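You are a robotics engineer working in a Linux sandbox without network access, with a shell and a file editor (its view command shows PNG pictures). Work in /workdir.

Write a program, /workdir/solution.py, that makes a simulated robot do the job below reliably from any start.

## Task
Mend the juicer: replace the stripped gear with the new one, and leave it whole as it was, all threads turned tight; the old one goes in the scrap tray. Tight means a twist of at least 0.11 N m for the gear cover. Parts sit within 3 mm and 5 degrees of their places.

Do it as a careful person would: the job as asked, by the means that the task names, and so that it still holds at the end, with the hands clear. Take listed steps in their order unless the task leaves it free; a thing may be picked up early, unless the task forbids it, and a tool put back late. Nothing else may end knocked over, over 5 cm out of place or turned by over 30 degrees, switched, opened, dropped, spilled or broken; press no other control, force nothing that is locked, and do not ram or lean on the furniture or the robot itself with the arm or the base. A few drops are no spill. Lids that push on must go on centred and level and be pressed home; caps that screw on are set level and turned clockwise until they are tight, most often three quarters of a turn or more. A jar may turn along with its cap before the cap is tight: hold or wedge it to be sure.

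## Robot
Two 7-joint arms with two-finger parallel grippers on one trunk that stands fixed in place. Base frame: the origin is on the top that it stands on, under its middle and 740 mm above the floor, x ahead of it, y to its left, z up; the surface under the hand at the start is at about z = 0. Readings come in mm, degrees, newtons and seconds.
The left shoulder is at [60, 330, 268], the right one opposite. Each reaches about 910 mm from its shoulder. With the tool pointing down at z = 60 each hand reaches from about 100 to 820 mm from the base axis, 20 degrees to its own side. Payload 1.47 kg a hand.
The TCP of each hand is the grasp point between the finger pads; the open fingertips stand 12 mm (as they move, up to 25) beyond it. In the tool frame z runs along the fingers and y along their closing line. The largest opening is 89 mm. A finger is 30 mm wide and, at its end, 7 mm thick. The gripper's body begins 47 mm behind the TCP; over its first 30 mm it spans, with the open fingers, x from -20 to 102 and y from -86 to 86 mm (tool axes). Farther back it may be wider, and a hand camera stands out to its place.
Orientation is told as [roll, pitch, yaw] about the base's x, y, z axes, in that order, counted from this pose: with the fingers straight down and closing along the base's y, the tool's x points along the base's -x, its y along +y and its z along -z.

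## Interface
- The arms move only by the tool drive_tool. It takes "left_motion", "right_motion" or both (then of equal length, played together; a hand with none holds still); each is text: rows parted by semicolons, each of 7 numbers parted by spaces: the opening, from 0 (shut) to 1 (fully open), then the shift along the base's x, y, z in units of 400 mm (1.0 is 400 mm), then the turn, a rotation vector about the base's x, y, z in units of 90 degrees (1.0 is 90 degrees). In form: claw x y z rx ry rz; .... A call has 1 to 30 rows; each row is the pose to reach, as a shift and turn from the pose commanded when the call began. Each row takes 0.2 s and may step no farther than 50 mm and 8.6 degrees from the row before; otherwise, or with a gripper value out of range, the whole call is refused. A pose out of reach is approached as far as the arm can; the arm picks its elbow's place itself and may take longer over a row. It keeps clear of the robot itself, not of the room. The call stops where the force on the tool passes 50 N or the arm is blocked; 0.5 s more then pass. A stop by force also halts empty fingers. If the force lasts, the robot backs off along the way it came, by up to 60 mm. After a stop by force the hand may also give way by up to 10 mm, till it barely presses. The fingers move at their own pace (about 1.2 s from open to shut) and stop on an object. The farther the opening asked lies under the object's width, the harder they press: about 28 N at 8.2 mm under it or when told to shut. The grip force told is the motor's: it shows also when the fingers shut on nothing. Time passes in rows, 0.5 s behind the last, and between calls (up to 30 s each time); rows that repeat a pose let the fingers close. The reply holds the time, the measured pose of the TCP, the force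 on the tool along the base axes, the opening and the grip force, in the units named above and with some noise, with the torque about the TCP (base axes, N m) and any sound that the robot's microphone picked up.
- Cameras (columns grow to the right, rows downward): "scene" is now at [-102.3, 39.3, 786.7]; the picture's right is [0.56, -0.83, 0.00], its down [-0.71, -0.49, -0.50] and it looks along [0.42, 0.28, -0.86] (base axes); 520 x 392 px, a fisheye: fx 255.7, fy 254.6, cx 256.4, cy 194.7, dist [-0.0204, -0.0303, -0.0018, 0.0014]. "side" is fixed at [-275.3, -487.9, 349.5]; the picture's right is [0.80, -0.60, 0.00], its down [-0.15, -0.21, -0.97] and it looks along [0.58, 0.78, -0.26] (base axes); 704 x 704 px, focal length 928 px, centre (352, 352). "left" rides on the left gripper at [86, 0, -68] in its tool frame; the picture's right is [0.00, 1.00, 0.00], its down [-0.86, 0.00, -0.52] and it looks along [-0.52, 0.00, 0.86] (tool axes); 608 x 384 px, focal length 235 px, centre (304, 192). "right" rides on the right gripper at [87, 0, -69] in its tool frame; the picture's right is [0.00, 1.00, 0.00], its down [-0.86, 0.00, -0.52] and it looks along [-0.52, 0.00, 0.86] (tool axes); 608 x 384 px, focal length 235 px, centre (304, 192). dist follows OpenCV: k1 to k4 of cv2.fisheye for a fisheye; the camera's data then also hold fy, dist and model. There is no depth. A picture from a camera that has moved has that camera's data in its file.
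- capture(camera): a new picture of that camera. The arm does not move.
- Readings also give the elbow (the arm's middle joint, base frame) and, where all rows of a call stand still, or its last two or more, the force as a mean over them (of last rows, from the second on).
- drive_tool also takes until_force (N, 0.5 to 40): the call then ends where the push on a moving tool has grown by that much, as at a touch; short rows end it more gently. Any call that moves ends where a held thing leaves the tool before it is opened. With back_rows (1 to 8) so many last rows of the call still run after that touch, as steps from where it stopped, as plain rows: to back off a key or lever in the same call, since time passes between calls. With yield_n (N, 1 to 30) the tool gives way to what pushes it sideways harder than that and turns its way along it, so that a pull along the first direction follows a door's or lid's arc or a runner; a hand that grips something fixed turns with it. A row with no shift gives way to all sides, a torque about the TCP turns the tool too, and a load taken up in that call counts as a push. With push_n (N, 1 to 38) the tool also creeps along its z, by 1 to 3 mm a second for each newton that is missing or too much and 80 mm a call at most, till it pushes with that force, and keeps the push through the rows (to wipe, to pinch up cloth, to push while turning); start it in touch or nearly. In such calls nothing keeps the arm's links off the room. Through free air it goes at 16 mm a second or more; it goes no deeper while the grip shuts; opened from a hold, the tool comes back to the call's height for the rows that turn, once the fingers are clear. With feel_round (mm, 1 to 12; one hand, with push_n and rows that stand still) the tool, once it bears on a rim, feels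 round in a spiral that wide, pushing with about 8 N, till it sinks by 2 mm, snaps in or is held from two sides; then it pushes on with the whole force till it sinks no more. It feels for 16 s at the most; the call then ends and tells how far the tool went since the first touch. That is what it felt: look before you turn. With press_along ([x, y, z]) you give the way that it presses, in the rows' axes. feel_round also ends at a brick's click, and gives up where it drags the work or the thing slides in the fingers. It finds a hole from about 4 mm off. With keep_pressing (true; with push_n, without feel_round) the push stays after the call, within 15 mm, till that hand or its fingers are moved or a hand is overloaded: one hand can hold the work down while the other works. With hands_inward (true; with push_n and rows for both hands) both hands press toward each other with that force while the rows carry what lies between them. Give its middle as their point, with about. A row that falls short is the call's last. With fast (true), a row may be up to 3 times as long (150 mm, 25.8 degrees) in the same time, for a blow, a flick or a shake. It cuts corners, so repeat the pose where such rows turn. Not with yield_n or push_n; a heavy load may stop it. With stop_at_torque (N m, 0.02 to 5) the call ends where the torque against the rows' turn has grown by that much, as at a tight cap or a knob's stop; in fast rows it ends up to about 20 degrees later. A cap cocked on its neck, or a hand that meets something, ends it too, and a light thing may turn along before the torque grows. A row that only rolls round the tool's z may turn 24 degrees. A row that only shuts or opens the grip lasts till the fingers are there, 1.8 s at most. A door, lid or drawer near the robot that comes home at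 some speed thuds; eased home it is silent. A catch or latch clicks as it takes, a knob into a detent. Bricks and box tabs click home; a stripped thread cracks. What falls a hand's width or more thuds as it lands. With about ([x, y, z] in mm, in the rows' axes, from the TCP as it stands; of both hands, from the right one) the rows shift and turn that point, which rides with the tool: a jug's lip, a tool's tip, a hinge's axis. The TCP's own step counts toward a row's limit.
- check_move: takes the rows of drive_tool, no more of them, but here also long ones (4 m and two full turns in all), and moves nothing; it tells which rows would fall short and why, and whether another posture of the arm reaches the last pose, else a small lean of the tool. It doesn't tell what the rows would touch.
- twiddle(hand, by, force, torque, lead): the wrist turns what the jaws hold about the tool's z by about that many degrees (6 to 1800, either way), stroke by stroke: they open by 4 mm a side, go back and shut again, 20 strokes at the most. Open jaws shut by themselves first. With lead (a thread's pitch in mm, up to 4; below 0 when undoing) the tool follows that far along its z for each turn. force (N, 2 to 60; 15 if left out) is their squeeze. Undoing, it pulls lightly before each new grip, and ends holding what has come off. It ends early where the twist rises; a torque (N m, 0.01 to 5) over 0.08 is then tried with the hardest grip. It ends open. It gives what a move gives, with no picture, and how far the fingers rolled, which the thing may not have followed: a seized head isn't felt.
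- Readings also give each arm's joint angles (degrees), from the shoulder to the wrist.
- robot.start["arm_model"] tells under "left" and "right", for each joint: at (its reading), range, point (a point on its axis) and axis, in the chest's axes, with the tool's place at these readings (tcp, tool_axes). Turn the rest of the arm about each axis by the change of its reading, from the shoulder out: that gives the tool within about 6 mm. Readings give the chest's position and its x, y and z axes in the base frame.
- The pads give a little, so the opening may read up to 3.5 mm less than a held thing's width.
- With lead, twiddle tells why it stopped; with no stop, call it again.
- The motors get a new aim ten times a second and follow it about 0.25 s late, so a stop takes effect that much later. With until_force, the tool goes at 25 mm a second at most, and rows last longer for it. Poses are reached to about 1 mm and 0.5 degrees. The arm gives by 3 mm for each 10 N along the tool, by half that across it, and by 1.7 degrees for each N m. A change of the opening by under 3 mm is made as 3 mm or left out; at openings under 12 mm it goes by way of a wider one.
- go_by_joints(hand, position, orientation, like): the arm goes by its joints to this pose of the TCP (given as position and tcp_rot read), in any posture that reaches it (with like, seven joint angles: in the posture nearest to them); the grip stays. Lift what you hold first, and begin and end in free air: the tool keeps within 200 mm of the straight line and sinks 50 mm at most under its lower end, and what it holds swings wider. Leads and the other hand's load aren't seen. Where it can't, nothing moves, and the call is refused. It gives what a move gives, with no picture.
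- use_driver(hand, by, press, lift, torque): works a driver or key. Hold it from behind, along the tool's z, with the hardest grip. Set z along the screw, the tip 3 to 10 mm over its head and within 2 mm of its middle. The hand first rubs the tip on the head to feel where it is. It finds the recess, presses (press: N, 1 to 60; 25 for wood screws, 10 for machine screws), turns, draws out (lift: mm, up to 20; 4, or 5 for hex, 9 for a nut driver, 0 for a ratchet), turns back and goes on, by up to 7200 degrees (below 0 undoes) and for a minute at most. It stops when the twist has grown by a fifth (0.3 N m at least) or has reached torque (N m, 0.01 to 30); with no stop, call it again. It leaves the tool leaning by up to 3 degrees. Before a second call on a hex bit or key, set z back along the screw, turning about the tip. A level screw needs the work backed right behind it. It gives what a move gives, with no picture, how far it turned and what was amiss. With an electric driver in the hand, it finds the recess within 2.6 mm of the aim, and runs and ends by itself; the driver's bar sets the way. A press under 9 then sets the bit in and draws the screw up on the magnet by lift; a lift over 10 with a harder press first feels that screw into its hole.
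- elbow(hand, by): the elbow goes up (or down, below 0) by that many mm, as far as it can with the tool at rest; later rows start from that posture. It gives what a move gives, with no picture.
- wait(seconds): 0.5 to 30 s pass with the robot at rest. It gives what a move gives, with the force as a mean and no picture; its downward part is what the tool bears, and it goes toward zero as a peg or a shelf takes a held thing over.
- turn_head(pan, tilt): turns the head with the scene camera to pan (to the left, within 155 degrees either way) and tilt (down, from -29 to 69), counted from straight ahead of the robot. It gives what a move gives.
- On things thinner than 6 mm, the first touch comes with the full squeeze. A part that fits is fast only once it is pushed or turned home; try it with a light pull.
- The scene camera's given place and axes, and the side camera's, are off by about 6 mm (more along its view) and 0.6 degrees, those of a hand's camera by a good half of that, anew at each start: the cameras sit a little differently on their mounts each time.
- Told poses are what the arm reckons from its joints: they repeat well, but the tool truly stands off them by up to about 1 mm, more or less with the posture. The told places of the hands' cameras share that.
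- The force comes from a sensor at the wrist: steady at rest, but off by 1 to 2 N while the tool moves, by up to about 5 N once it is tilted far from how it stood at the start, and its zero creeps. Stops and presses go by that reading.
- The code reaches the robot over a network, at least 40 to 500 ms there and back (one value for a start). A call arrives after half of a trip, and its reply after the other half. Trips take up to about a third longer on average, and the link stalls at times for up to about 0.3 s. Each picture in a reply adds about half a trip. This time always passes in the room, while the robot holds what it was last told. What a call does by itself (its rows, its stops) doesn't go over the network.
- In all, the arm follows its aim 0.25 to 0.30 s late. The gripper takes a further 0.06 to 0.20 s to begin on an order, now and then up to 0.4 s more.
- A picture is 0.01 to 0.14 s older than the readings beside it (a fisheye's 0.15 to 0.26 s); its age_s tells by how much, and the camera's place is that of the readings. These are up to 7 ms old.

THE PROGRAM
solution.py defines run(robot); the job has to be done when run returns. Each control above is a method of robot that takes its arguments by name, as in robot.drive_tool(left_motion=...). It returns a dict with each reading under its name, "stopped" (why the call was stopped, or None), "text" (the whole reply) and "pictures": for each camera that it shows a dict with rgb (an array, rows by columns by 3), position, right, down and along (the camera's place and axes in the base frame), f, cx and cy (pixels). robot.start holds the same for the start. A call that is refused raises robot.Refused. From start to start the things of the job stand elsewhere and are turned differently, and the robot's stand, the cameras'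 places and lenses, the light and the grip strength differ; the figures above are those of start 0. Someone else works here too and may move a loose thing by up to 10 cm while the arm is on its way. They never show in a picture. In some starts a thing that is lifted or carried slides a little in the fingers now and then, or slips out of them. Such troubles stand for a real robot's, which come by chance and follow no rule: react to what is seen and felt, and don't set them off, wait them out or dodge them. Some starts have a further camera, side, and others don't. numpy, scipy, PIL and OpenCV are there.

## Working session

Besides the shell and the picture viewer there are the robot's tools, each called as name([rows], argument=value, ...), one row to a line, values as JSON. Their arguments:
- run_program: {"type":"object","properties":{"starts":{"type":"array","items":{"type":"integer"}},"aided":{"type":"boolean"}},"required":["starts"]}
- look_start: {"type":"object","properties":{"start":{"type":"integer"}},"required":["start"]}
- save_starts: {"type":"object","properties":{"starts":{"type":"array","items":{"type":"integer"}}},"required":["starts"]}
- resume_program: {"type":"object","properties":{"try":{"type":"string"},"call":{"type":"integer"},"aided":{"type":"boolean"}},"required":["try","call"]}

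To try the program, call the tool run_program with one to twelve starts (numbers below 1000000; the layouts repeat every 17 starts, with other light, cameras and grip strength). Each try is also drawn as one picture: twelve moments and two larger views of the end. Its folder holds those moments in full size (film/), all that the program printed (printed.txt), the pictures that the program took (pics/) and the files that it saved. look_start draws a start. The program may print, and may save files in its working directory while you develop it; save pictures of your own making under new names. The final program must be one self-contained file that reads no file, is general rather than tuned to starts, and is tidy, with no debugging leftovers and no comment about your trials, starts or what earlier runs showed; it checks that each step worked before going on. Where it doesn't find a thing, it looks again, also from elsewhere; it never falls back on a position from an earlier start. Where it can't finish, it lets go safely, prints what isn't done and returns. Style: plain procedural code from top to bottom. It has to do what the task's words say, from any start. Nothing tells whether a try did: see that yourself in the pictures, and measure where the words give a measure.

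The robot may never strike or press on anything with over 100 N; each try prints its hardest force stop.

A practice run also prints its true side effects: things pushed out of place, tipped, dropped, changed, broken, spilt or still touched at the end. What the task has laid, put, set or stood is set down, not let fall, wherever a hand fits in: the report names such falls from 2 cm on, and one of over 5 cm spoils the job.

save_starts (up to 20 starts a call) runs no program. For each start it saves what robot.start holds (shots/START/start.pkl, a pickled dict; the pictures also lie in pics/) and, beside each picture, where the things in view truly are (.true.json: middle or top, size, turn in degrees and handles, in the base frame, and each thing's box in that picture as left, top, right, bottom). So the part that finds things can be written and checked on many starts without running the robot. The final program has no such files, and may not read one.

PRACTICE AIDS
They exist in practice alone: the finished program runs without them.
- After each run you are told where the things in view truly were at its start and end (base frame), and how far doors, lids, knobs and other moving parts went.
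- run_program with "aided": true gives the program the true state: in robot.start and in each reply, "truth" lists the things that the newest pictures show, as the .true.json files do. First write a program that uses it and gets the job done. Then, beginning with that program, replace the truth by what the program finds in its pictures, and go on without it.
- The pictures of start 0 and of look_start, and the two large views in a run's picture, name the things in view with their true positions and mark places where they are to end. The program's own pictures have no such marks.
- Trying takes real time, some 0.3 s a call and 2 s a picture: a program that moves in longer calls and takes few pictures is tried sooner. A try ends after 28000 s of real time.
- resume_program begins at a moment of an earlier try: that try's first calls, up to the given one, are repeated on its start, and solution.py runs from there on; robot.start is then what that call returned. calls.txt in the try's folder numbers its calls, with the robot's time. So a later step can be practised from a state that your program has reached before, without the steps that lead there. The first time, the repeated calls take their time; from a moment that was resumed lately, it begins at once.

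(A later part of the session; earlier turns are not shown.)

```bash
cd /workdir; cat src/40_finding.py
```

```text
# ---------------------------------------------------------------- finding things

def held_foot():
    place, turn = tool_pose(NOW['hand'])
    return place + turn @ HELD['foot']


def look(camera=None):
    """A new view from a camera; that of the working hand if none is named."""
    camera = camera or NOW['hand']
    view = make_view(order('capture', camera=camera)['pictures'][camera], camera)
    if HELD and camera == NOW['hand']:
        part = PARTS[HELD['name']]
        blank(view, held_foot() + np.vstack([ring(part['radius'] + 8, z, 24) for z in (-8, part['height'])]))
    carve(view)
    return view


def look_from(place, yaw, offsets, opening=None):
    """A view from the first spot that the hand gets to of those at these offsets from place, along its yaw."""
    spots, width = [place + offset * heading(yaw) for offset in offsets], opening or hand_opening()
    spot = next((spot for spot in spots[:-1] if first_refused(route(spot, yaw, width), width) is None), spots[-1])
    travel(spot, yaw, opening, 30.0)
    return look()


def colour_share(view, colour, points):
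    """The share of these points, as far as they are seen, that have this colour."""
    pixels = project(view, points)[None]
    seen = sample(view['clear'], pixels)
    return (sample(view['is'][colour], pixels) * seen).sum() / max(seen.sum(), 1)


def sightings(view, name, foot_z, centre, span):
    """Places in a view that have the colour and size of a thing, best first, as (score, foot)."""
    colour, radius, z = PARTS[name]['patch']
    alone = foot_z < 40 and colour in ('white', 'grey', 'dark')
    found = patches(view, colour, radius, foot_z + z, centre, span, 'table' if alone else None)
    if name == 'jug' and 'cone' in BUILT:
        found = sorted(((score * (0.4 + colour_share(view, 'white', place + ring(10, 19))), place)
                        for score, place in found), key=lambda sighting: -sighting[0])
    return [(score, at_height(place, foot_z)) for score, place in found
            if min(apart(place, shoulder) for shoulder in SHOULDER.values()) > 100]


def fit_upright(view, name, guess):
    """Fits a part that stands upright near a place: (share of its contour found, foot)."""
    if name in SMALL_GEARS:
        share, foot = fit_gear(view, guess, 12.0)
        return share - 0.15, foot
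    share, foot = fit_part(view, PARTS[name]['shape'], guess, 12.0, 2.0 if MOUNT[view['camera']].any() else 9.0)
    return share, fit_part(view, PARTS[name]['shape'], at_height(foot, guess[2]), 3.0)[1]


def taken(name, foot):
    """Whether a part cannot stand at this place on the table, because another thing does."""
    others = [other for other in PLACES if other != name and not (other == 'tray' and name in SMALL_GEARS)]
    return foot[2] < 40 and name != 'base' and any(
        apart(foot, PLACES[other]) < 0.9 * PARTS[other]['radius'] for other in others)


def recognise(view, name, near, span=130.0, heights=None):
    """The foot of a part that stands upright within span of near, at its height or one of these; or None."""
    colour, radius, z = PARTS[name]['patch']
    marks = ring(0.72 * radius, z)
    best, found = 0.45, None
    for height in heights or [near[2]]:
        for guess in [at_height(near, height)] + [foot for _, foot in sightings(view, name, height, near, span)[:3]]:
            share, foot = fit_upright(view, name, guess)
            if share > best and colour_share(view, colour, foot + marks) > 0.5 and not taken(name, foot):
                best, found = share, foot
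            if best > 0.7:
                break
    return found


def pin_direction(view, base):
    """The way from the open juicer's axis to the small gear's pin, told by the brass pinion beside it; or None."""
    found = [place for _, place in patches(view, 'brass', 4.6, 65, base, 45) if abs(apart(place, base) - 33.4) < 3]
    if len(found) != 1:
        return None
    grid = plane(found[0], 7, 0.5, 65)
    brass = sample(view['is']['brass'], project(view, grid)) * (apart(grid, found[0]) < 7)
    return bearing(base, (grid * brass[..., None]).sum((0, 1)) / brass.sum()) - PINION_ANGLE


def handle_direction(view, foot):
    """The way that the jug's handle points, or None. It is an orange bar with no orange beside or beyond it."""
    angles = np.arange(0, 360, 0.5)
    open_view = dict(view, clear=view['clear'].copy())
    blank(open_view, foot + np.vstack([ring(63, 51), ring(63, 73)]))
    orange = cv2.morphologyEx(view['is']['orange'].astype(np.uint8), cv2.MORPH_OPEN, np.ones((3, 3), np.uint8))
    shares = []
    for line in (HANDLE_LINE, ((108, 40), (111, 40), (114, 40))):
        pixels = project(view, foot + np.stack([ring(radius, z, len(angles)) for radius, z in line], 1))
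        seen = sample(open_view['clear'], pixels)
        share = (sample(orange, pixels) * seen).sum(1) / np.maximum(seen.sum(1), 3)
        shares.append(ndimage.gaussian_filter1d(share, 2, mode='wrap'))
    bar, beyond = shares
    score = bar - (np.roll(bar, 17) + np.roll(bar, -17) + beyond) / 2
    peak = np.argmax(ndimage.uniform_filter1d(score, 9, mode='wrap'))
    if score[peak] < 0.45:
        return None
    around = np.arange(peak - 16, peak + 17)
    weights = np.maximum(bar[around % len(angles)] - 0.3, 0)
    return wrap(0.5 * (around @ weights) / weights.sum())


def look_round():
    """Views from the next of some high places over the table."""
    hand = NOW['hand']
    swing, reach, pan = LOOKOUTS[ROOM['lookouts'] % len(LOOKOUTS)]
    ROOM['lookouts'] += 1
    place = at_height(SHOULDER[hand] + reach * heading(INWARD[hand] * swing), 380)
    if gap_at(-1, place) > 60 or swing > 0:
        drive(route(place, INWARD[hand] * swing + 180, hand_opening()))
    if ROOM['lookouts'] > 1:
        order('turn_head', pan=float(INWARD[hand] * pan), tilt=60.0)
    return [look('scene'), look()]


def missed_at(name, place):
    """Whether a close look has already shown that the thing is not at this place."""
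    return any(name == sought and apart(place, where) < 40 for sought, where in ROOM['misses'])


def search(name, foot_z, views):
    """Looks for a thing all over the table, in these views and then from other places. Gives its rough foot."""
    for more in [views] + [None] * len(LOOKOUTS):
        found = [(score, foot) for view in more or look_round()
                 for score, foot in sightings(view, name, foot_z, np.array([300.0, 0.0, 0.0]), 520)
                 if score > 0.57 and gap_at(-1, foot) > 0 and not missed_at(name, foot) and not taken(name, foot)]
        if found:
            return max(found, key=lambda sighting: sighting[0])[1]
    ROOM['misses'].clear()
    raise Trouble('the %s is nowhere to be seen' % name)


def pile_of(name):
    """A part with all that stands in one pile with it."""
    if name == 'old gear' and apart(PLACES[name], PLACES['tray']) < 50:
        return [name, 'tray']
    return list(BUILT) if name in BUILT else [name]


def top_of(names):
    return max(PLACES[name][2] + PARTS[name]['height'] for name in names)


def look_height(name):
    """A height of the TCP from which a part is seen whole in front of the fingers."""
    return max(PLACES[name][2] + PARTS[name]['patch'][2] + 95, top_of(pile_of(name)) + 45, 160 if name in BUILT else 0)


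def grip_height(name):
    lowest = COVER_GRIP if name == 'cover' and name in BUILT else 0
    return max(PLACES[name][2] + PARTS[name]['grip'] + (4 if AIM[NOW['hand']]['pitch'] else 0), lowest)


def note_place(name, foot):
    """Notes where a part was seen. If the juicer was shifted, all that is on it went along."""
    if name in BUILT and name not in SMALL_GEARS and apart(foot, PLACES[name]) > 4:
        shift = at_height(foot - PLACES[name], 0)
        for each in BUILT:
            PLACES[each] = PLACES[each] + shift
    PLACES[name] = foot


def hover_over(name):
    """Brings the hand over a part, turned so that it has room to come down round it."""
    foot, opening, over = PLACES[name], PARTS[name]['opening'], look_height(name)
    lean_to(LEAN if name not in BUILT + ['jug'] and hard_to_reach(foot) else 0.0)
    pile = pile_of(name)
    liked = ROOM['yaws'].get(pile[0], AIM[NOW['hand']]['yaw'])
    yaws = liked + np.arange(0, 360, 15)
    low = at_height(foot, over if name in ('base', 'jug') else grip_height(name))
    _, yaw = reach_pose([(low, yaw) for yaw in yaws], over, opening, pile, turning_cost(yaws, liked))
    ROOM['yaws'][pile[0]] = yaw
    travel(at_height(foot, over), yaw, opening)


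def examine(name):
    """Goes over a part and fixes its place by the hand's camera. Gives the view."""
    hand = NOW['hand']
    for _ in range(4):
        hover_over(name)
        view = look()
        foot = recognise(view, name, PLACES[name])
        if foot is None:
            set_height(min(hand_height() + 110, highest_reach(hand, AIM[hand]['place'])))
            view, foot = None, recognise(look(), name, PLACES[name], 200)
        if foot is None:
            break
        note_place(name, foot)
        if view and apart(foot, AIM[hand]['place']) < 20:
            return view
    ROOM['misses'].append((name, PLACES[name]))
    raise Trouble('the %s is not where it was' % name)


def find_handle():
    """Looks straight down on the jug from several sides, till two views agree on which way its handle points."""
    foot, first, directions = PLACES['jug'], AIM[NOW['hand']]['yaw'], []
    for turn in (0, 70, -70, 140, -140):
        poses = [(at_height(foot + 60 * heading(yaw), look_height('jug') + rise), yaw)
                 for rise in (50, 0) for yaw in first + turn + np.arange(0, 360, 30)]
        costs = np.array([abs(wrap(yaw - first - turn)) / 8 - place[2] / 25 for place, yaw in poses])
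        travel(*reach_pose(poses, None, hand_opening(), pile_of('jug'), costs))
        view = look()
        direction = handle_direction(view, foot)
        if direction is not None:
            agreeing = [each for each in directions if abs(wrap(each - direction)) < 4]
            if agreeing:
                JOB['handle'] = direction + wrap(agreeing[0] - direction) / 2
                return view
            directions.append(direction)
    raise Trouble('the handle of the jug is not to be seen')


def landmarks(view, name, foot):
    """What a view shows of a part near a place, in the form of edge_points; None if it is not made out."""
    if name in SMALL_GEARS:
        share, seen = fit_gear(view, foot, 16.0)
        bore = np.tile([0.0, 0.0, BORE_HEIGHT], (20, 1))
        marks = bore, np.tile(np.eye(2), (10, 1)), project(view, seen + bore), len(bore)
    else:
        share, seen = fit_part(view, PARTS[name]['shape'], foot, 16.0, 9.0)
        marks = edge_points(view, PARTS[name]['shape'], seen, 2.0)
    return marks if share > 0.5 else None


def views_round(name):
    """Views of a part from several sides and heights."""
    hand = NOW['hand']
    foot, yaw, low = PLACES[name], AIM[hand]['yaw'], look_height(name)
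    high = min(low + 70, highest_reach(hand, foot) - 5)
    turns = [turn for turn in (-100, -70, -40, 0, 40, 70, 100)
             if turn == 0 or abs(wrist_angle(hand, foot, yaw) - turn) < 160
             and hand_clearance(at_height(foot, low), np.array(yaw + turn), 40, pile_of(name)) > 0]
    views = []
    for turn, z, aside in ((0, low, 0), (turns[0], low, 0), (turns[0] / 2, high, 35), (turns[-1] / 2, high, -35),
                           (turns[-1], low, 0)):
        drive([(at_height(foot + aside * heading(yaw + turn + 90), z), yaw + turn)])
        views.append(look())
    return views


def calibrate(name):
    """Finds how the hand's camera sits on its mount, from several views of one part."""
    hand = NOW['hand']
    give = np.r_[[0.2] * 3, [2.0] * 3, 0, 0]
    for _ in range(3):
        examine(name)
        views, z = views_round(name), PLACES[name][2]
        guess = np.r_[MOUNT[hand], PLACES[name][:2]]
        for _ in range(2):
            found = [(view, landmarks(view, name, at_height(guess[6:], z))) for view in views]
            found = [(view, marks) for view, marks in found if marks is not None]
            guess = least_squares(lambda x: np.concatenate(
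                [misfit(view, at_height(x[6:], z), marks, x[:6]) for view, marks in found] + [x * give]),
                guess, loss='soft_l1', f_scale=0.3).x
            MOUNT[hand] = guess[:6]
        foot = at_height(guess[6:], z)
        shares = [(abs(misfit(view, foot, marks)) < 0.9).sum() / marks[3] for view, marks in found]
        if len(shares) > 2 and min(shares) > 0.5:
            note_place(name, foot)
            return
        MOUNT[hand] = np.zeros(6)
    raise Trouble('the %s is not made out well enough from close by' % name)
```

```bash
cd /workdir; cat src/50_job.py
```

```text
# ---------------------------------------------------------------- picking up and setting down

def over_handle():
    """Brings the hand over the jug's handle, in line with it. Gives the pose for the grip."""
    hand, opening = NOW['hand'], PARTS['jug']['opening']
    lean_to(0.0)
    for _ in range(3):
        foot, handle, over = PLACES['jug'], JOB['handle'], look_height('jug')
        place = at_height(foot + HANDLE_GRIP * heading(handle), grip_height('jug'))
        _, yaw = reach_pose([(place, handle), (place, handle + 180)], over, opening, pile_of('jug'), np.array([0, 15]))
        offsets = (-36, 0) if abs(wrap(yaw - handle)) < 90 else (76, 50, 25)
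        view = look_from(at_height(place, over), yaw, offsets, opening)
        seen = recognise(view, 'jug', foot)
        direction = None if seen is None else handle_direction(view, seen)
        if direction is None:
            break
        note_place('jug', seen)
        JOB['handle'] = direction
        if abs(wrap(direction - handle)) < 8 and apart(seen, foot) < 20:
            return (at_height(seen + HANDLE_GRIP * heading(direction), place[2]),
                    AIM[hand]['yaw'] + wrap(direction - handle))
    del JOB['handle']
    raise Trouble('the handle of the jug is not where it was')


def note_pin(view, gear):
    """Notes where the open base stands and, if the gear sits on the pin, which way that lies from its axis."""
    base = recognise(view, 'base', at_height(PLACES[gear] - PIN_RADIUS * heading(JOB['pin']), 0))
    if base is None:
        raise Trouble('the open base is not made out')
    PLACES['base'] = base
    if abs(apart(base, PLACES[gear]) - PIN_RADIUS) < 2.5:
        JOB['pin'] = bearing(base, PLACES[gear])
    else:
        BUILT.remove(gear)


def grip(name):
    """Finds a part, comes down round it and shuts the fingers on it."""
    hand, opening = NOW['hand'], PARTS[name]['opening']
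    if name == 'jug':
        place, yaw = over_handle()
    else:
        view = examine(name)
        place, yaw = at_height(PLACES[name], grip_height(name)), AIM[hand]['yaw']
        if name == 'old gear' and name in BUILT:
            note_pin(view, name)
    over = AIM[hand]['place'][2]
    above = min(top_of(pile_of(name)) + fingertip(opening) + 6, over)
    drive([(at_height(place, over), yaw), (at_height(place, above), yaw)], opening)
    stopped = feel_down(place[2] - 3, 2.0, 2.5) if name in SMALL_GEARS else feel_down(place[2], 5.0, 4.0)
    if stopped == 'out of reach':
        note_beyond_reach(place, yaw)
    if bool(stopped) != (name in SMALL_GEARS) or hand_height() > place[2] + 3.5:
        raise Trouble('the fingers did not come down round the ' + name)
    shut_on(name)


def holding(name):
    return abs(NOW[NOW['hand'] + '_width'] - PARTS[name]['width']) < 3.5


def shut_on(name):
    hand = NOW['hand']
    unloaded = {'no load': np.array(NOW[hand + '_force']), 'no twist': NOW[hand + '_moment'][2]}
    set_fingers(0)
    if not holding(name):
        raise Trouble('the fingers did not shut on the ' + name)
    place, turn = tool_pose(hand)
    HELD.update(unloaded, name=name, foot=(PLACES[name] - place) @ turn * [1, 0, 1])


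def check_hold():
    if not holding(HELD['name']):
        raise Trouble('the %s left the fingers' % HELD['name'])


def lift():
    """Draws the held part straight up, off whatever it sits on."""
    name, foot = HELD['name'], held_foot()
    if name in BUILT:
        BUILT.remove(name)
    clear = top_of(BUILT) if apart(foot, PLACES['base']) < 70 else 0
    if foot[2] < clear + 10:
        stopped = set_height(hand_height() + clear + 18 - foot[2], pace=5.0, until_force=9.0, settle=0)
        check_hold()
        if stopped and held_foot()[2] < clear + 10:
            raise Trouble('the %s does not come up: %s' % (name, stopped))


def let_go(foot_z):
    """Opens the fingers round the part where it stands, and draws them up off it."""
    name = HELD['name']
    PLACES[name] = at_height(held_foot(), foot_z)
    if name == 'jug':
        JOB['handle'] = bearing(PLACES[name], AIM[NOW['hand']]['place'])
    set_fingers(PARTS[name]['opening'])
    HELD.clear()
    set_height(look_height(name), pace=20.0)


def set_down(place, yaw, floor):
    """Carries the held part to a pose at which it stands on a level floor, and leaves it there."""
    name = HELD['name']
    travel(place + [0, 0, 22], yaw)
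    check_hold()
    touched = feel_down(place[2] - 8)
    check_hold()
    if not touched or hand_height() > place[2] + 16 and not HELD.get('hangs low'):
        HELD['hangs low'] = True
        ROOM['top'][apart(ROOM['grid'], held_foot()) < PARTS[name]['radius']] = LEVELS[2]
        ROOM.pop('gaps', None)
        raise Trouble('the %s did not come to stand' % name)
    let_go(floor)


def put_aside():
    options, costs = free_spots(HELD['name'])
    set_down(*reach_pose(options, options[0][0][2] + 60, hand_opening(), (), costs), 0.0)


def put_in_tray():
    """Carries the held gear to the tray, makes sure of where that stands and sets the gear down in its middle."""
    liked = AIM[NOW['hand']]['yaw']
    yaws = liked + np.arange(0, 360, 15)
    for _ in range(3):
        floor = at_height(PLACES['tray'], TRAY_FLOOR)
        place, yaw = reach_pose([(hand_place(floor, yaw), yaw) for yaw in yaws], 170, hand_opening(), ['tray'],
                                turning_cost(yaws, liked))
        found = sightings(look_from(at_height(place, 170), yaw, (25, 0)), 'tray', 0, floor, 160)
        check_hold()
        PLACES['tray'] = found[0][1] if found and found[0][0] > 0.57 else search('tray', 0, [look('scene')])
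        if apart(PLACES['tray'], floor) < 30:
            set_down(hand_place(at_height(PLACES['tray'], TRAY_FLOOR), yaw), yaw, TRAY_FLOOR)
            return
    raise Trouble('the tray does not stay in its place')


# ---------------------------------------------------------------- the cover's thread

def stroke_range():
    """The yaws between which the hand can turn over the cover: the best stretch, about half a turn at the most."""
    hand, opening = NOW['hand'], PARTS['cover']['opening']
    place, yaw = AIM[hand]['place'], AIM[hand]['yaw']
    ends = []
    for way in (-1, 1):
        turns = way * np.arange(15, 200, 15)
        turns = turns[abs(wrist_angle(hand, place, yaw) - turns) < 168]
        refused = first_refused([(place, yaw)] + [(place, yaw + turn) for turn in turns], opening)
        turns = np.r_[0, turns][:None if refused is None else max(refused - 1, 1)]
        gaps = hand_clearance(np.tile(place, (len(turns), 1)), yaw + turns, opening, BUILT)
        narrow = np.flatnonzero(gaps < min(8, gaps[0] - 2))
        ends.append(turns[narrow[0] - 1] if len(narrow) else turns[-1])
    middle = np.clip(wrist_angle(hand, place, yaw), ends[0], ends[1])
    start = max(ends[0], min(middle - 97.5, ends[1] - 195))
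    end = min(ends[1], start + 195)
    if end - start < 30:
        raise Trouble('there is no room to turn the cover')
    return yaw + start, yaw + end


def cover_height():
    """Where the cover's foot stands on its thread."""
    return PARTS['cover']['seat'] + THREAD_LEAD * np.clip(JOB['undone'], 0, THREAD_TURN) / 360


def regrip_cover(yaw):
    """Opens the fingers, turns the hand to this yaw and shuts them on the cover's knob again, centred."""
    hand = NOW['hand']
    note_place('cover', at_height(held_foot(), cover_height()))
    set_fingers(PARTS['cover']['opening'])
    HELD.clear()
    height = COVER_GRIP + 0.5 + 0.4 * (cover_height() - PARTS['cover']['seat'])
    set_height(height, settle=0)
    if drive([(AIM[hand]['place'], yaw)], turn_pace=22.0):
        raise Trouble('the hand cannot turn over the cover')
    share, foot = fit_part(look(), PARTS['cover']['shape'], PLACES['cover'], 6.0, 2.0)
    if share < 0.5:
        raise Trouble('the cover is not under the hand')
    note_place('cover', foot)
    drive([(at_height(foot, height), yaw)])
    shut_on('cover')


def twist_felt():
    return NOW[NOW['hand'] + '_moment'][2] - HELD['no twist']


def turn_cover(by, **options):
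    """Turns the gripped cover; above 0 undoes it. Gives why it stopped short, or None.

    A light push follows the thread and keeps the juicer on its feet. The hand yields to sideways loads,
    which would make the juicer creep over the table.
    """
    hand, count = NOW['hand'], int(np.ceil(abs(by) / 24))
    for _ in range(count):
        yaw, load = AIM[hand]['yaw'], np.clip(NOW[hand + '_force'] - HELD['no load'], -5, 5)
        place = AIM[hand]['place'] + at_height(GIVE * load, 0)
        stopped = drive([(place, yaw + by / count)], push_n=THREAD_PUSH, **options)
        JOB['undone'] += AIM[hand]['yaw'] - yaw
        check_hold()
        if stopped or by < 0 and twist_felt() > 0.08:
            return stopped or 'the twist has grown'
    return None


def unscrew():
    """Turns the gripped cover back, stroke by stroke, till a light pull takes it off."""
    hand = NOW['hand']
    start, end = stroke_range()
    while JOB['undone'] < THREAD_TURN + 400:
        if JOB['undone'] >= THREAD_TURN:
            height = AIM[hand]['place'][2]
            if not set_height(height + 7, pace=1.0, until_force=THREAD_PUSH + 6) and NOW[hand + '_force'][2] > -3:
                set_height(height + 18, pace=4.0, until_force=6.0)
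                drive([(AIM[hand]['place'], unwound(hand, AIM[hand]['place'], ROOM['yaws']['base']))], turn_pace=15.0)
                return
            set_height(height)
        turn = max(THREAD_TURN + 25 - JOB['undone'], 30)
        if end - AIM[hand]['yaw'] < min(turn, 0.8 * (end - start)):
            regrip_cover(start)
        stopped = turn_cover(min(end - AIM[hand]['yaw'], turn), stop_at_torque=0.8)
        if stopped:
            raise Trouble('the cover does not turn: ' + stopped)
    raise Trouble('the cover does not come off')


def screw_tight():
    """Turns the gripped cover down its thread, at last in small steps with the twist read at rest, till it is tight."""
    hand = NOW['hand']
    start, end = stroke_range()
    regrip_cover(end)
    twists, stiff = [], False
    while JOB['undone'] > -400:
        room = AIM[hand]['yaw'] - start
        if room < (3 if twists else 20):
            regrip_cover(end)
        elif JOB['undone'] > 75 and not stiff:
            stiff = turn_cover(-min(room, JOB['undone'] - 60), stop_at_torque=0.2)
        else:
            turn_cover(-2.5 if stiff or twists else -6.0, settle=2)
            twist = twist_felt()
            stiff = twist > 0.04
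            twists += [twist] if twist > TIGHT else []
            if sum(each > TIGHT + 0.04 for each in twists) > 2 or len(twists) > 7:
                if JOB['undone'] > 150:
                    raise Trouble('the cover jams on its thread')
                JOB['undone'], JOB['twist'] = 0.0, sorted(twists)[-2]
                return
    raise Trouble('the cover does not get tight')


# ---------------------------------------------------------------- building up

def widest_on_top():
    """The uppermost wide part of the juicer: the one by which it is found."""
    return next(name for name in ('jug', 'cover', 'base') if name in BUILT)


def seat_of(name):
    """Where a part's foot belongs."""
    axis = PLACES[widest_on_top()]
    if name in SMALL_GEARS:
        axis = axis + PIN_RADIUS * heading(JOB['pin'])
    return at_height(axis, cover_height() if name == 'cover' else PARTS[name]['seat'])


def look_at_seat(yaw, over):
    """With a part in the hand, makes sure of where the juicer stands and how it is turned."""
    top = widest_on_top()
    for _ in range(3):
        foot = PLACES[top]
        view = look_from(at_height(foot, max(over, look_height(top))), yaw, (60, 40, 20, 0))
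        check_hold()
        seen = recognise(view, top, foot)
        if seen is None:
            break
        note_place(top, seen)
        if apart(seen, foot) < 15:
            pin = pin_direction(view, seen) if top == 'base' else None
            if pin is not None and abs(wrap(pin - JOB['pin'])) > (4 if 'drive gear' in BUILT else 2):
                JOB['pin'] = pin
            return
    raise Trouble('the juicer is not where it was')


def bring_to_seat():
    """Carries the held part to the juicer and lowers it home over its pin or shaft."""
    hand, name = NOW['hand'], HELD['name']
    over = top_of(BUILT) + 12 + SLIDE + HELD['foot'][2]
    liked = JOB['pin'] + (0 if HELD['foot'][0] > 0 else 180) if name == 'jug' else ROOM['yaws']['base']
    yaws = liked + np.arange(0, 1 if name == 'jug' else 360, 15)
    _, yaw = reach_pose([(hand_place(seat_of(name), yaw), yaw) for yaw in yaws], over, hand_opening(), BUILT,
                        turning_cost(yaws, liked))
    if name != 'jug':
        look_at_seat(yaw, over)
    place = hand_place(seat_of(name), yaw)
    travel(at_height(place, over), yaw)
    check_hold()
    home = place[2] + PARTS[name]['slack']
    touched = feel_down(place[2] - 6)
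    for remedy in ('push', 'feel', 'push', 'feel'):
        check_hold()
        if not touched or not home < hand_height() < place[2] + 22:
            break
        if remedy == 'push':
            set_height(hand_height(), push_n=8.0, settle=5)
        else:
            set_height(hand_height(), feel_round=3.0, push_n=6.0)
        set_height(hand_height() + 1.5)
        touched = NOW[hand + '_force'][2] > 3 or feel_down(place[2] - 6)
    check_hold()
    if not touched or hand_height() > home:
        raise Trouble('the %s does not go home' % name)
    PLACES[name] = seat_of(name)
    BUILT.append(name)
    note_place(name, at_height(held_foot(), PLACES[name][2]))


def fitted(name):
    """Whether a part is on the juicer as it has to be in the end."""
    if name == 'cover':
        return name in BUILT and JOB['undone'] == 0 and JOB['twist'] >= TIGHT
    if name == 'jug':
        return name in BUILT and 'handle' in JOB and abs(wrap(JOB['handle'] - JOB['pin'])) < 3.5
    return name in BUILT


# ---------------------------------------------------------------- mishaps

def check_part(name):
    """Looks at a part from close by and notes whether it sits on the juicer or lies in the tray."""
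    view = examine(name)
    if name == 'old gear':
        JOB['scrapped'] = colour_share(view, 'red', PLACES[name] + ring(22, 0)) > 0.6
    if name in SMALL_GEARS and name in BUILT:
        note_pin(view, name)
    if name == 'jug':
        direction = handle_direction(view, PLACES[name])
        if 'handle' not in JOB or direction is not None and abs(wrap(direction - JOB['handle'])) > 10:
            find_handle()
        elif direction is not None:
            JOB['handle'] = direction


def find_again(name):
    """Looks for a part that is not where it was thought to be: on the juicer, in the tray or on the table."""
    hand, near = NOW['hand'], PLACES[name]
    if name in BUILT and not missed_at(name, near):
        return
    heights = [0.0] + ([seat_of(name)[2]] if apart(near, PLACES['base']) < 130 else [])
    set_height(min(330, highest_reach(hand, AIM[hand]['place'])))
    foot = recognise(look(), name, near, 220, heights)
    if foot is None:
        foot = search(name, 0, [look('scene')])
    if name in BUILT and foot[2] < 40:
        BUILT.remove(name)
    elif name not in BUILT and foot[2] > 40 and apart(foot, seat_of(name)) < 5:
        PLACES[name] = foot
        BUILT.append(name)
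    note_place(name, foot)
    if name == 'jug':
        JOB.pop('handle', None)


def free_the_hand():
    """Sets down what the hand still holds, or opens it where the part is fast, and draws it up."""
    hand = NOW['hand']
    if HELD and holding(HELD['name']):
        name = HELD['name']
        if name == 'cover' and name in BUILT:
            let_go(cover_height())
        else:
            lift()
            put_aside()
        return
    opening = PARTS[HELD['name']]['opening'] if HELD else max(AIM[hand]['opening'], NOW[hand + '_width'] + 8)
    if HELD:
        PLACES[HELD['name']] = at_height(held_foot(), 0)
    HELD.clear()
    set_fingers(opening)
    set_height(max(hand_height(), min(260, highest_reach(hand, AIM[hand]['place']))), pace=20.0)


def recover(name):
    """After a mishap with a part: frees the hand, and finds the part and the juicer again."""
    free_the_hand()
    find_again(name)
    check_part(name)
    if name not in BUILT and NOW['hand'] == JOB['main hand']:
        examine(widest_on_top())


# ---------------------------------------------------------------- the job

def awkwardness(hand, place):
    reach = apart(place, SHOULDER[hand])
    return max(320 - reach, 0) + 4 * max(reach - 645, 0) + abs(reach - 480) / 50


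def can_fetch(hand, name):
    return 180 < apart(PLACES[name], SHOULDER[hand]) < (690 if name in ('tray', 'jug') else 770)


def find_juicer(views):
    """Finds the juicer, picks the hand for the job, parks the other one and measures the juicer from close by."""
    juicer = search('jug', PARTS['jug']['seat'], views)
    for name in BUILT:
        PLACES[name] = at_height(juicer, PARTS[name]['seat'])
    ROOM['known'] = [(juicer, 85)]
    ROOM.pop('gaps', None)
    main = min(SHOULDER, key=lambda hand: awkwardness(hand, juicer))
    if 'main hand' not in JOB:
        NOW['hand'] = main
        park(other_hand())
    elif main != NOW['hand']:
        change_hands()
    JOB['main hand'] = main
    views[:] = [look('scene')]
    calibrate('jug')
    for name in BUILT:
        PLACES[name] = at_height(PLACES['jug'], PARTS[name]['seat'])
    views.append(find_handle())
    JOB['pin'] = JOB['handle']
    PLACES['old gear'] = seat_of('old gear')


def find_loose(name, views):
    PLACES[name] = search(name, 0, views)
    ROOM['known'].append((PLACES[name], PARTS[name]['radius'] + 12))
    ROOM.pop('gaps', None)


def insist(step, *arguments):
    """Does a step that may safely be repeated, up to three times over."""
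    for _ in range(2):
        try:
            return step(*arguments)
        except Trouble:
            pass
    return step(*arguments)


def survey():
    """Finds the juicer, the new gear and the tray."""
    views = [make_view(NOW['pictures'][camera], camera) for camera in ('scene', 'left', 'right')]
    for view in views:
        carve(view)
    NOW['hand'] = min(SHOULDER, key=lambda hand: abs(AIM[hand]['place'][1]))
    insist(find_juicer, views)
    for name in ('new gear', 'tray'):
        insist(find_loose, name, views)


def next_move():
    """The part to handle next and where it has to go; None when the job is done."""
    if 'new gear' not in BUILT and not can_fetch(JOB['main hand'], 'new gear'):
        return 'new gear', 'table'
    if 'old gear' in BUILT[:-1]:
        return BUILT[-1], 'table'
    if not JOB['scrapped']:
        return 'old gear', 'tray'
    return next(((name, 'base') for name in ASSEMBLY if not fitted(name)), None)


def pick_hand(name, goal):
    """Sets that hand to work which can fetch the part and, if possible, bring it to its goal."""
    able = [hand for hand in SHOULDER if can_fetch(hand, name)]
    if not able:
        raise Trouble('neither hand reaches the ' + name)
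    if NOW['hand'] != max(able, key=lambda hand: (goal == 'tray' and can_fetch(hand, goal), hand == JOB['main hand'])):
        change_hands()
    if not MOUNT[NOW['hand']].any():
        calibrate(name)


def move(name, goal):
    """Brings a part to the table, the tray or the base, and checks that it is there."""
    pick_hand(name, goal)
    grip(name)
    on_thread = name == 'cover' and name in BUILT
    if on_thread and (goal == 'table' or JOB['undone'] > 150):
        unscrew()
        on_thread = False
    if not on_thread:
        lift()
        upright = not AIM[NOW['hand']]['pitch']
        if upright and goal == 'base' and NOW['hand'] == JOB['main hand']:
            bring_to_seat()
        elif upright and goal == 'tray' and can_fetch(NOW['hand'], 'tray'):
            put_in_tray()
        else:
            put_aside()
    if name == 'cover' and HELD:
        JOB['undone'] = min(JOB['undone'], THREAD_TURN)
        screw_tight()
    if HELD:
        let_go(PARTS[name]['seat'])
    check_part(name)


def mend():
    """Works part by part. After a mishap, the part in question is found again before the work goes on."""
    survey()
    name, lost, mishaps = None, False, 0
    for _ in range(40):
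        try:
            if lost:
                recover(name)
            if not next_move():
                return
            lost, (name, goal) = False, next_move()
            move(name, goal)
        except Trouble:
            lost, mishaps = True, mishaps + 1
            if mishaps > 12:
                raise
    raise Trouble('the parts do not stay in their places')


def leave():
    """Leaves the work with an empty hand, drawn up. A part with no way to a free spot is lowered where it is."""
    try:
        insist(free_the_hand)
    except Trouble:
        if HELD:
            feel_down(HELD['foot'][2] - 10)
            let_go(held_foot()[2])


def report():
    missing = [name for name in ASSEMBLY if not fitted(name)]
    if not JOB['scrapped']:
        print('Not done: the stripped gear is not in the scrap tray.')
    if missing:
        print('Not done: not fitted or not tight: %s.' % ', '.join(missing))
    if JOB['scrapped'] and not missing:
        print('Done. The gear cover took a twist of %.2f N m.' % JOB['twist'])


def run(robot):
    for table in (NOW, AIM, ROOM, PLACES, HELD, JOB):
        table.clear()
    NOW.update(robot.start, robot=robot)
    MOUNT.update({camera: np.zeros(6) for camera in ('scene', 'left', 'right')})
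    for hand in SHOULDER:
        place, turn = tool_pose(hand)
        AIM[hand] = dict(place=place, turn=turn, pitch=0.0, yaw=NOW[hand + '_tcp_rot'][2], opening=FULL_OPENING)
        AIM[hand]['beyond reach'] = []
    grid = plane((250, 0), 800, CELL, 0)
    ROOM.update(grid=grid, top=np.full(grid.shape[:2], float(LEVELS[-1])), known=[], yaws={}, misses=[],
                lookouts=0)
    BUILT[:] = ['base', 'old gear', 'drive gear', 'cover', 'jug', 'cone']
    JOB.update(undone=0.0, twist=0.0, scrapped=False)
    for step in (mend, leave):
        try:
            step()
        except Trouble as trouble:
            print('Stopped because %s.' % trouble)
    report()
```

```bash
cd /workdir; ls runs | tail -30; cat dev/lg.sh; cat dev/hooks.py; cat dev/elbow.py
```

```text
033_start207
033_start209
034_start207
035_start207
036_start207
037_start207
038_start102
038_start103
038_start104
038_start105
038_start106
038_start107
038_start108
038_start109
038_start110
038_start111
038_start207
038_start209
039_start108
039_start112
039_start113
039_start114
039_start115
039_start116
039_start117
039_start118
039_start119
039_start120
039_start121
039_start122
#!/bin/bash
# lg.sh run start [from-call] [lines]
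f=/workdir/runs/$1_start$2/log.txt
sed -e "s/^ *//" -e "s/(\(left\|right\)_motion /(/" -e "s/, / /g" -e 's/-0\.0\b/0/g' -e 's/\.0\b//g' $f | grep -v '^< fit_part' | awk -v s="#${3:-1} " 'index($0,s)==1{p=1} p' | head -${4:-80} | cut -c1-${5:-210}


# ================= development hooks =================
import pickle, time, traceback, sys
DEV = dict(n=0, calls=0, log=open('log.txt', 'w'), truth={}, depth=0, stack=[], cpu=0)
TRUE = {'base': 'juicer base', 'old gear': 'stripped gear', 'new gear': 'new gear', 'drive gear': 'drive gear', 'cover': 'gear cover', 'jug': 'strainer', 'cone': 'juicing cone', 'tray': 'scrap tray'}
def dlog(*a):
    print(*a, file=DEV['log']); DEV['log'].flush()
def fmt(x):
    if isinstance(x, dict): return '{..}'
    if isinstance(x, np.ndarray): return '[' + ' '.join('%.1f' % v for v in x.ravel()[:6]) + ']'
    if isinstance(x, (float, np.floating)): return '%.2f' % x
    if isinstance(x, (list, tuple)): return '(' + ' '.join(fmt(v) for v in x[:4]) + ')'
    return str(x)[:70]
_order = order
def order(control, **kw):
    r = _order(control, **kw); DEV['calls'] += 1
    DEV['last'] = r
    if 'clock' in r: DEV['clock'] = r['clock']
    h = NOW.get('hand') or 'right'
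    ex = [l for l in r['text'].split('\n') if not l.startswith(('left_', 'right_', 'clock', 'chest', 'head')) and 'joints allow' not in l and 'as much as was asked' not in l]
    opts = {k: (v if not isinstance(v, str) or len(v) < 12 else v.count(';') + 1) for k, v in kw.items()}
    if control in ('capture', 'check_move'):
        dlog('   ' * DEV['depth'] + '#%d %s' % (DEV['calls'], control), ' | '.join(ex)[:200] if control != 'capture' else 'v%03d' % DEV['n'])
    else:
        dlog('   ' * DEV['depth'] + '#%d t%.1f %s' % (DEV['calls'], DEV['clock'], control[:5]), fmt(list(opts.items())), NOW[h + '_position'], NOW[h + '_tcp_rot'], 'F', NOW[h + '_force'], 'M', NOW[h + '_moment'], 'w', NOW[h + '_width'], 'J7', NOW[h + '_joint angles'][6], ' | '.join(ex)[:260])
    for t in r.get('truth') or []:
        if 'centre' not in t: continue
        key = t['name']
        if 'planet gear' not in key:
            old = DEV['truth'].get(key); now = (np.array(t['centre']), t['tilt'], t['yaw'], t['foot_top_z'][0])
            held = TRUE.get(HELD.get('name')) == key or (HELD.get('name') == 'jug' and key == 'juice jug')
            if held and control == 'drive_tool':
                p, R = tool_pose(h); dlog('   ' * DEV['depth'] + '      H', key, 'in tool', fmt((now[0] - p) @ R), 'tilt', t['tilt'], 'footz', now[3])
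            elif old is None and key not in TRUE.values(): pass
            elif not held and (old is None or np.linalg.norm(now[0] - old[0]) > 1.5 or abs(now[1] - old[1]) > 1 or abs(wrap(now[2] - old[2])) > 3):
                dlog('   ' * DEV['depth'] + '      T', key, fmt(now[0]), 'tilt', t['tilt'], 'yaw', t['yaw'], 'footz', now[3], '' if old is None else 'moved %.0f' % np.linalg.norm(now[0] - old[0]))
            else: continue
            DEV['truth'][key] = now
    if control == 'capture':
        cam = kw['camera']
        pickle.dump(dict(pic=r['pictures'][cam], camera=cam, truth=r.get('truth'), mount=MOUNT[cam].copy(), places={k: v.copy() for k, v in PLACES.items()}, held=dict(HELD), stack=list(DEV['stack']), handle=JOB.get('handle'), pin=JOB.get('pin'), built=list(BUILT),
                         now={k: v for k, v in NOW.items() if k.startswith(('left_', 'right_', 'head', 'hand'))}), open('v%03d.pkl' % DEV['n'], 'wb'))
        DEV['n'] += 1
    return r
def traced(name, loud=False, quiet=False):
    f = globals().get(name)
    if f is None: return
    def g(*a, **k):
        label = name + ' ' + ' '.join(fmt(x) for x in a if isinstance(x, (str, float, int, np.ndarray)))
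        if not quiet: dlog('   ' * DEV['depth'] + '> ' + label)
        DEV['depth'] += 1; DEV['stack'].append(label)
        try:
            out = f(*a, **k)
        except BaseException as e:
            if not getattr(e, 'told', 0):
                e.told = 1; dlog('   ' * DEV['depth'] + '!! ' + repr(e)); DEV['told'] = DEV.get('told', 0) + 1; 'injected' in str(e) or DEV['told'] > 9 or print('#%d' % DEV['calls'], '!!', '/'.join(s.split(' [')[0].strip() for s in DEV['stack'])[-60:], str(e)[:60])
            raise
        finally:
            DEV['depth'] -= 1; DEV['stack'].pop()
        extra = ''
        if name == 'recognise' and out is not None:
            t = [t for t in DEV['last'].get('truth') or [] if t['name'] == TRUE[a[1]]]
            if t: extra = 'err ' + fmt(out[:2] - t[0]['centre'][:2])
        if name == 'calibrate': extra = fmt(MOUNT[NOW['hand']]); out = None; quiet_ = dlog('   ' * DEV['depth'] + '< calibrate', extra)
        if name == 'screw_tight': dlog('   ' * DEV['depth'] + '< screw_tight  = %.2f' % JOB['twist'])
        if out is not None or quiet: dlog('   ' * DEV['depth'] + '< ' + label + ' = ' + fmt(out), extra)
        return out
    globals()[name] = g
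for n in 'survey park change_hands calibrate move grip lift put_aside set_down let_go unscrew screw_tight regrip_cover put_in_tray bring_to_seat look_at_seat examine search over_handle check_part find_handle free_the_hand clear_the_way look_round stroke_range recover find_again stand_up set_free measure_held'.split(): traced(n)
for n in 'recognise handle_direction pin_direction'.split(): traced(n, quiet=True)
_run = run
def run(robot):
    t = time.time(); DEV['clock'] = 0
    try: _run(robot)
    except Exception: print(traceback.format_exc()[-700:]); dlog(traceback.format_exc())
    pickle.dump(ROOM.get('top'), open('top.pkl', 'wb'))
    print('end', DEV['calls'], 'calls', DEV['n'], 'pics', round(time.time() - t), 's real; cpu', round(time.process_time()))
_choose = choose_pose
def choose_pose(options, over, opening, ignore=(), extra_cost=0.0):
    pose = _choose(options, over, opening, ignore, extra_cost)
    if pose is not None:
        dlog('   ' * DEV['depth'] + 'GAP %.0f %s' % (hand_clearance(pose[0], np.array(pose[1]), opening, ignore), DEV['stack'][-1][:22]))
    return pose
import pickle,glob,sys,numpy as np,collections
SH={'left':np.array([60,330.]),'right':np.array([60,-330.])}
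A=[]
for d in sorted(sum([glob.glob('runs/%s'%a) for a in sys.argv[1:]],[])):
    for f in sorted(glob.glob(d+'/v*.pkl')):
        p=pickle.load(open(f,'rb')); n=p['now']; h=n['hand']
        t=np.array(n[h+'_position']); e=np.array(n[h+'_elbow'])[:2]-SH[h]; r=t[:2]-SH[h]; R=np.linalg.norm(r); u=r/R
        A.append((R,t[2],e@u,u[0]*e[1]-u[1]*e[0],np.linalg.norm(e),int(d.split('start')[1])%17,h,p['stack'][-1][:18] if p['stack'] else ''))
B=np.array([a[:6] for a in A])
for lo in range(160,460,20):
    k=(B[:,0]>=lo)&(B[:,0]<lo+20)
    if k.any(): print(lo,k.sum(),'along',np.round(np.percentile(B[k,2],[0,50,100])),'|side|',np.round(np.percentile(abs(B[k,3]),[50,100])),'dist',np.round(np.percentile(B[k,4],[50,100])))
c=collections.Counter((a[5],a[6],a[7],int(a[0]//20*20)) for a in A if a[0]<310)
for k in sorted(c): print(k,c[k])
```

look_start(start=116)

```text
clock: 0.0
left_position: [377.7, 103.7, 324.0]
left_tcp_rot: [0.0, 0.0, 0.0]
left_force: [0.0, 0.0, 0.0]
left_moment: [0.0, 0.0, 0.0]
left_width: 88.8
left_finger_force: 0.0
left_joint angles: [51.1, -17.9, -13.3, 118.8, -4.1, 78.6, -140.8]
left_elbow: [44.0, 370.1, 562.9]
right_position: [333.5, -206.3, 406.3]
right_tcp_rot: [0.0, 0.0, -0.1]
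right_force: [0.0, 0.0, 0.0]
right_moment: [0.0, 0.0, 0.0]
right_width: 88.8
right_finger_force: 0.0
right_joint angles: [67.4, -37.6, -26.3, 115.9, -15.9, 98.5, -136.2]
right_elbow: [27.0, -470.1, 528.9]
chest position: [-0.1, 0.1, 268.0]
chest axes: [[1.0, -0.0002, 0.0], [0.0002, 1.0, 0.0], [0.0, 0.0, 1.0]]
head pan, tilt: [8.4, 61.6]
pictures: runs/040_start116/pics/000_scene.png, runs/040_start116/pics/000_right.png, runs/040_start116/pics/000_left.png, runs/040_start116/pics/000_side.png
```

View /workdir/runs/040_start116/pics/000_side.png

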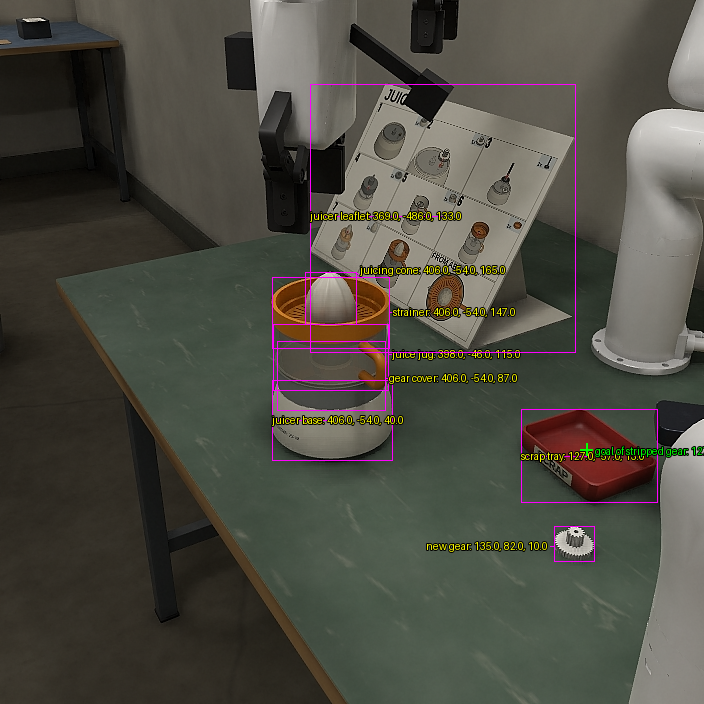

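View /workdir/runs/040_start116/pics/000_scene.png

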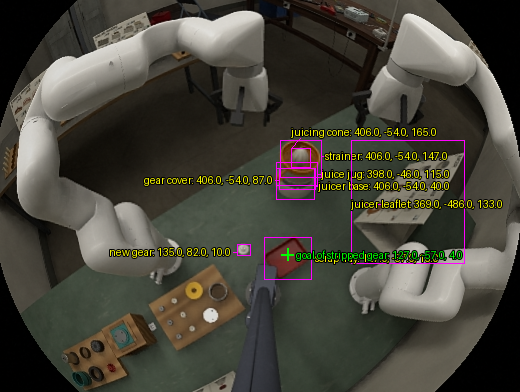

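```bash
cd /workdir; grep -n "put_in_tray" runs/039_start116/log.txt | head; grep -n "leant on\|blocked" runs/039_start116/log.txt | cut -c1-400 | head; n=$(grep -n "> put_in_tray" runs/039_start116/log.txt | head -1 | cut -d: -f1); sed -n "$((n-8)),$((n+25))p" runs/039_start116/log.txt | sed -e "s/^ *//" | cut -c1-260
```

```text
308:   > put_in_tray 
310:      GAP 5 put_in_tray 
364:   > put_in_tray 
366:      GAP 5 put_in_tray 
420:   > put_in_tray 
422:      GAP 5 put_in_tray 
476:   > put_in_tray 
478:      GAP 5 put_in_tray 
532:   > put_in_tray 
534:      GAP 5 put_in_tray 
312:      #149 t260.4 drive ((right_motion 20)) [115.8, -72.2, 167.4] [-0.4, -0.4, -105.0] F [-0.1, -0.1, -0.4] M [0.01, -0.03, 0.0] w 13.2 J7 -18.8 the right upper arm leant on something, up to 62 N | hardest press of base, trunk or arm so far: 61 N | stops so far: 1 | stopped in row 20 (right hand): the arm was blocked (upper arm on something outside); the commanded pose is now the measured one
314:      !! Trouble('the hand was stopped on its way: stopped in row 20 (right hand): the arm was blocked (upper arm on something outside); the commanded pose is now the measured one')
368:      #172 t301.1 drive ((right_motion 25)) [109.8, -78.4, 165.1] [0.3, 0.2, -104.9] F [-0.5, -0.1, -0.1] M [0.01, -0.07, -0.01] w 13.2 J7 -17.9 the right upper arm leant on something, up to 34 N | hardest press of base, trunk or arm so far: 61 N | stops so far: 2 | stopped in row 25 (right hand): the arm was blocked (upper arm on something outside); the commanded pose is now the measured one
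370:      !! Trouble('the hand was stopped on its way: stopped in row 25 (right hand): the arm was blocked (upper arm on something outside); the commanded pose is now the measured one')
424:      #195 t345.5 drive ((right_motion 25)) [132.4, -71.4, 137.9] [-0.3, 0.2, -104.8] F [-0.5, -0.4, -0.1] M [0.05, -0.08, 0.0] w 13.2 J7 -33.1 the right upper arm leant on something, up to 43 N | hardest press of base, trunk or arm so far: 61 N | stops so far: 3 | stopped in row 25 (right hand): the arm was blocked (upper arm on something outside); the commanded pose is now the measured one
426:      !! Trouble('the hand was stopped on its way: stopped in row 25 (right hand): the arm was blocked (upper arm on something outside); the commanded pose is now the measured one')
480:      #218 t386.4 drive ((right_motion 25)) [132.3, -71.0, 138.7] [-0.3, 0.3, -104.4] F [-0.7, -0.1, -0.4] M [0.01, -0.11, -0.01] w 13.2 J7 -33.2 the right upper arm leant on something, up to 46 N | hardest press of base, trunk or arm so far: 61 N | stops so far: 4 | stopped in row 25 (right hand): the arm was blocked (upper arm on something outside); the commanded pose is now the measured one
482:      !! Trouble('the hand was stopped on its way: stopped in row 25 (right hand): the arm was blocked (upper arm on something outside); the commanded pose is now the measured one')
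< examine old gear = {..} 
< recognise base [406.4 -54.4 0.0] = [406.7 -54.4 0.0] err [0.7 -0.4]
#143 t246.8 drive ((right_motion 4)) [381.5, -31.1, 111.8] [-0.1, 0.0, 0.2] F [-0.4, -0.1, -0.1] M [0.03, -0.07, 0.0] w 21.6 J7 -136.8 
#144 t249.8 drive ((right_motion 11) (until_force 2.50)) [381.6, -31.0, 93.2] [-0.2, 0.0, 0.2] F [-0.3, 0.1, 0.4] M [-0.02, -0.03, -0.01] w 21.6 J7 -136.6 
#145 t251.6 drive ((right_motion 2)) [381.6, -31.1, 93.1] [-0.1, 0.0, 0.2] F [-0.3, 0.2, -0.2] M [-0.02, -0.06, -0.01] w 13.2 J7 -136.6 
> lift 
#146 t254.0 drive ((right_motion 8) (until_force 9.00)) [381.7, -31.3, 130.7] [-0.1, -0.1, 0.3] F [-0.4, 0.0, -0.6] M [-0.01, -0.06, -0.01] w 13.2 J7 -137.1 
H stripped gear in tool [0.7 0.3 21.7] tilt 0 footz 99.0
> put_in_tray 
#147 check_move every row is in reach
GAP 5 put_in_tray 
#148 check_move every row is in reach
#149 t260.4 drive ((right_motion 20)) [115.8, -72.2, 167.4] [-0.4, -0.4, -105.0] F [-0.1, -0.1, -0.4] M [0.01, -0.03, 0.0] w 13.2 J7 -18.8 the right upper arm leant on something, up to 62 N | hardest press of base, trunk or arm so far: 61 N | stops so far: 1 |
H stripped gear in tool [0.1 -0.7 22.4] tilt 0 footz 136.0
!! Trouble('the hand was stopped on its way: stopped in row 20 (right hand): the arm was blocked (upper arm on something outside); the commanded pose is now the measured one')
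> recover old gear
> free_the_hand 
> lift 
> put_aside 
#150 check_move every row is in reach
GAP 23 put_aside 
> set_down [545.1 -80.3 31.6] -75.00 0.00
#151 t266.7 drive ((right_motion 26)) [544.8, -80.3, 53.3] [0.0, -0.1, -75.2] F [-0.3, 0.0, -0.2] M [0.0, -0.05, -0.01] w 13.2 J7 -72.8 hardest press of base, trunk or arm so far: 61 N | stops so far: 1
H stripped gear in tool [1.5 -0.4 21.3] tilt 0 footz 22.0
#152 t269.8 drive ((right_motion 12) (until_force 3.00)) [545.3, -79.9, 31.2] [0.0, 0.0, -75.2] F [-0.2, 0.1, 0.4] M [-0.01, -0.06, 0.0] w 13.2 J7 -72.3 hardest press of base, trunk or arm so far: 61 N | stops so far: 1
H stripped gear in tool [0.9 -0.1 21.2] tilt 0 footz 0.0
> let_go 0.00
#153 t271.4 drive ((right_motion 2)) [545.3, -79.9, 31.1] [0.0, 0.0, -75.2] F [-0.3, 0.1, 0.0] M [-0.01, -0.05, 0.0] w 22.4 J7 -72.3 hardest press of base, trunk or arm so far: 61 N | stops so far: 1
H stripped gear in tool [0.9 -0.1 22.1] tilt 0 footz 0.0
#154 t273.1 drive ((right_motion 5)) [544.7, -79.7, 103.0] [0.0, 0.0, -75.2] F [-0.1, -0.3, -0.5] M [0.05, -0.02, 0.0] w 22.4 J7 -73.5 hardest press of base, trunk or arm so far: 61 N | stops so far: 1
> find_again old gear
#155 t275.6 drive ((right_motion 8)) [544.8, -80.1, 330.1] [0.0, 0.0, -75.2] F [-0.4, 0.0, -0.2] M [0.0, -0.06, -0.01] w 22.4 J7 -75.4 hardest press of base, trunk or arm so far: 61 N | stops so far: 1
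#156 capture v021
< recognise old gear [545.2 -79.6 0.0] 220 = [544.7 -80.1 0.0] err [-0.3 -1.1]
```

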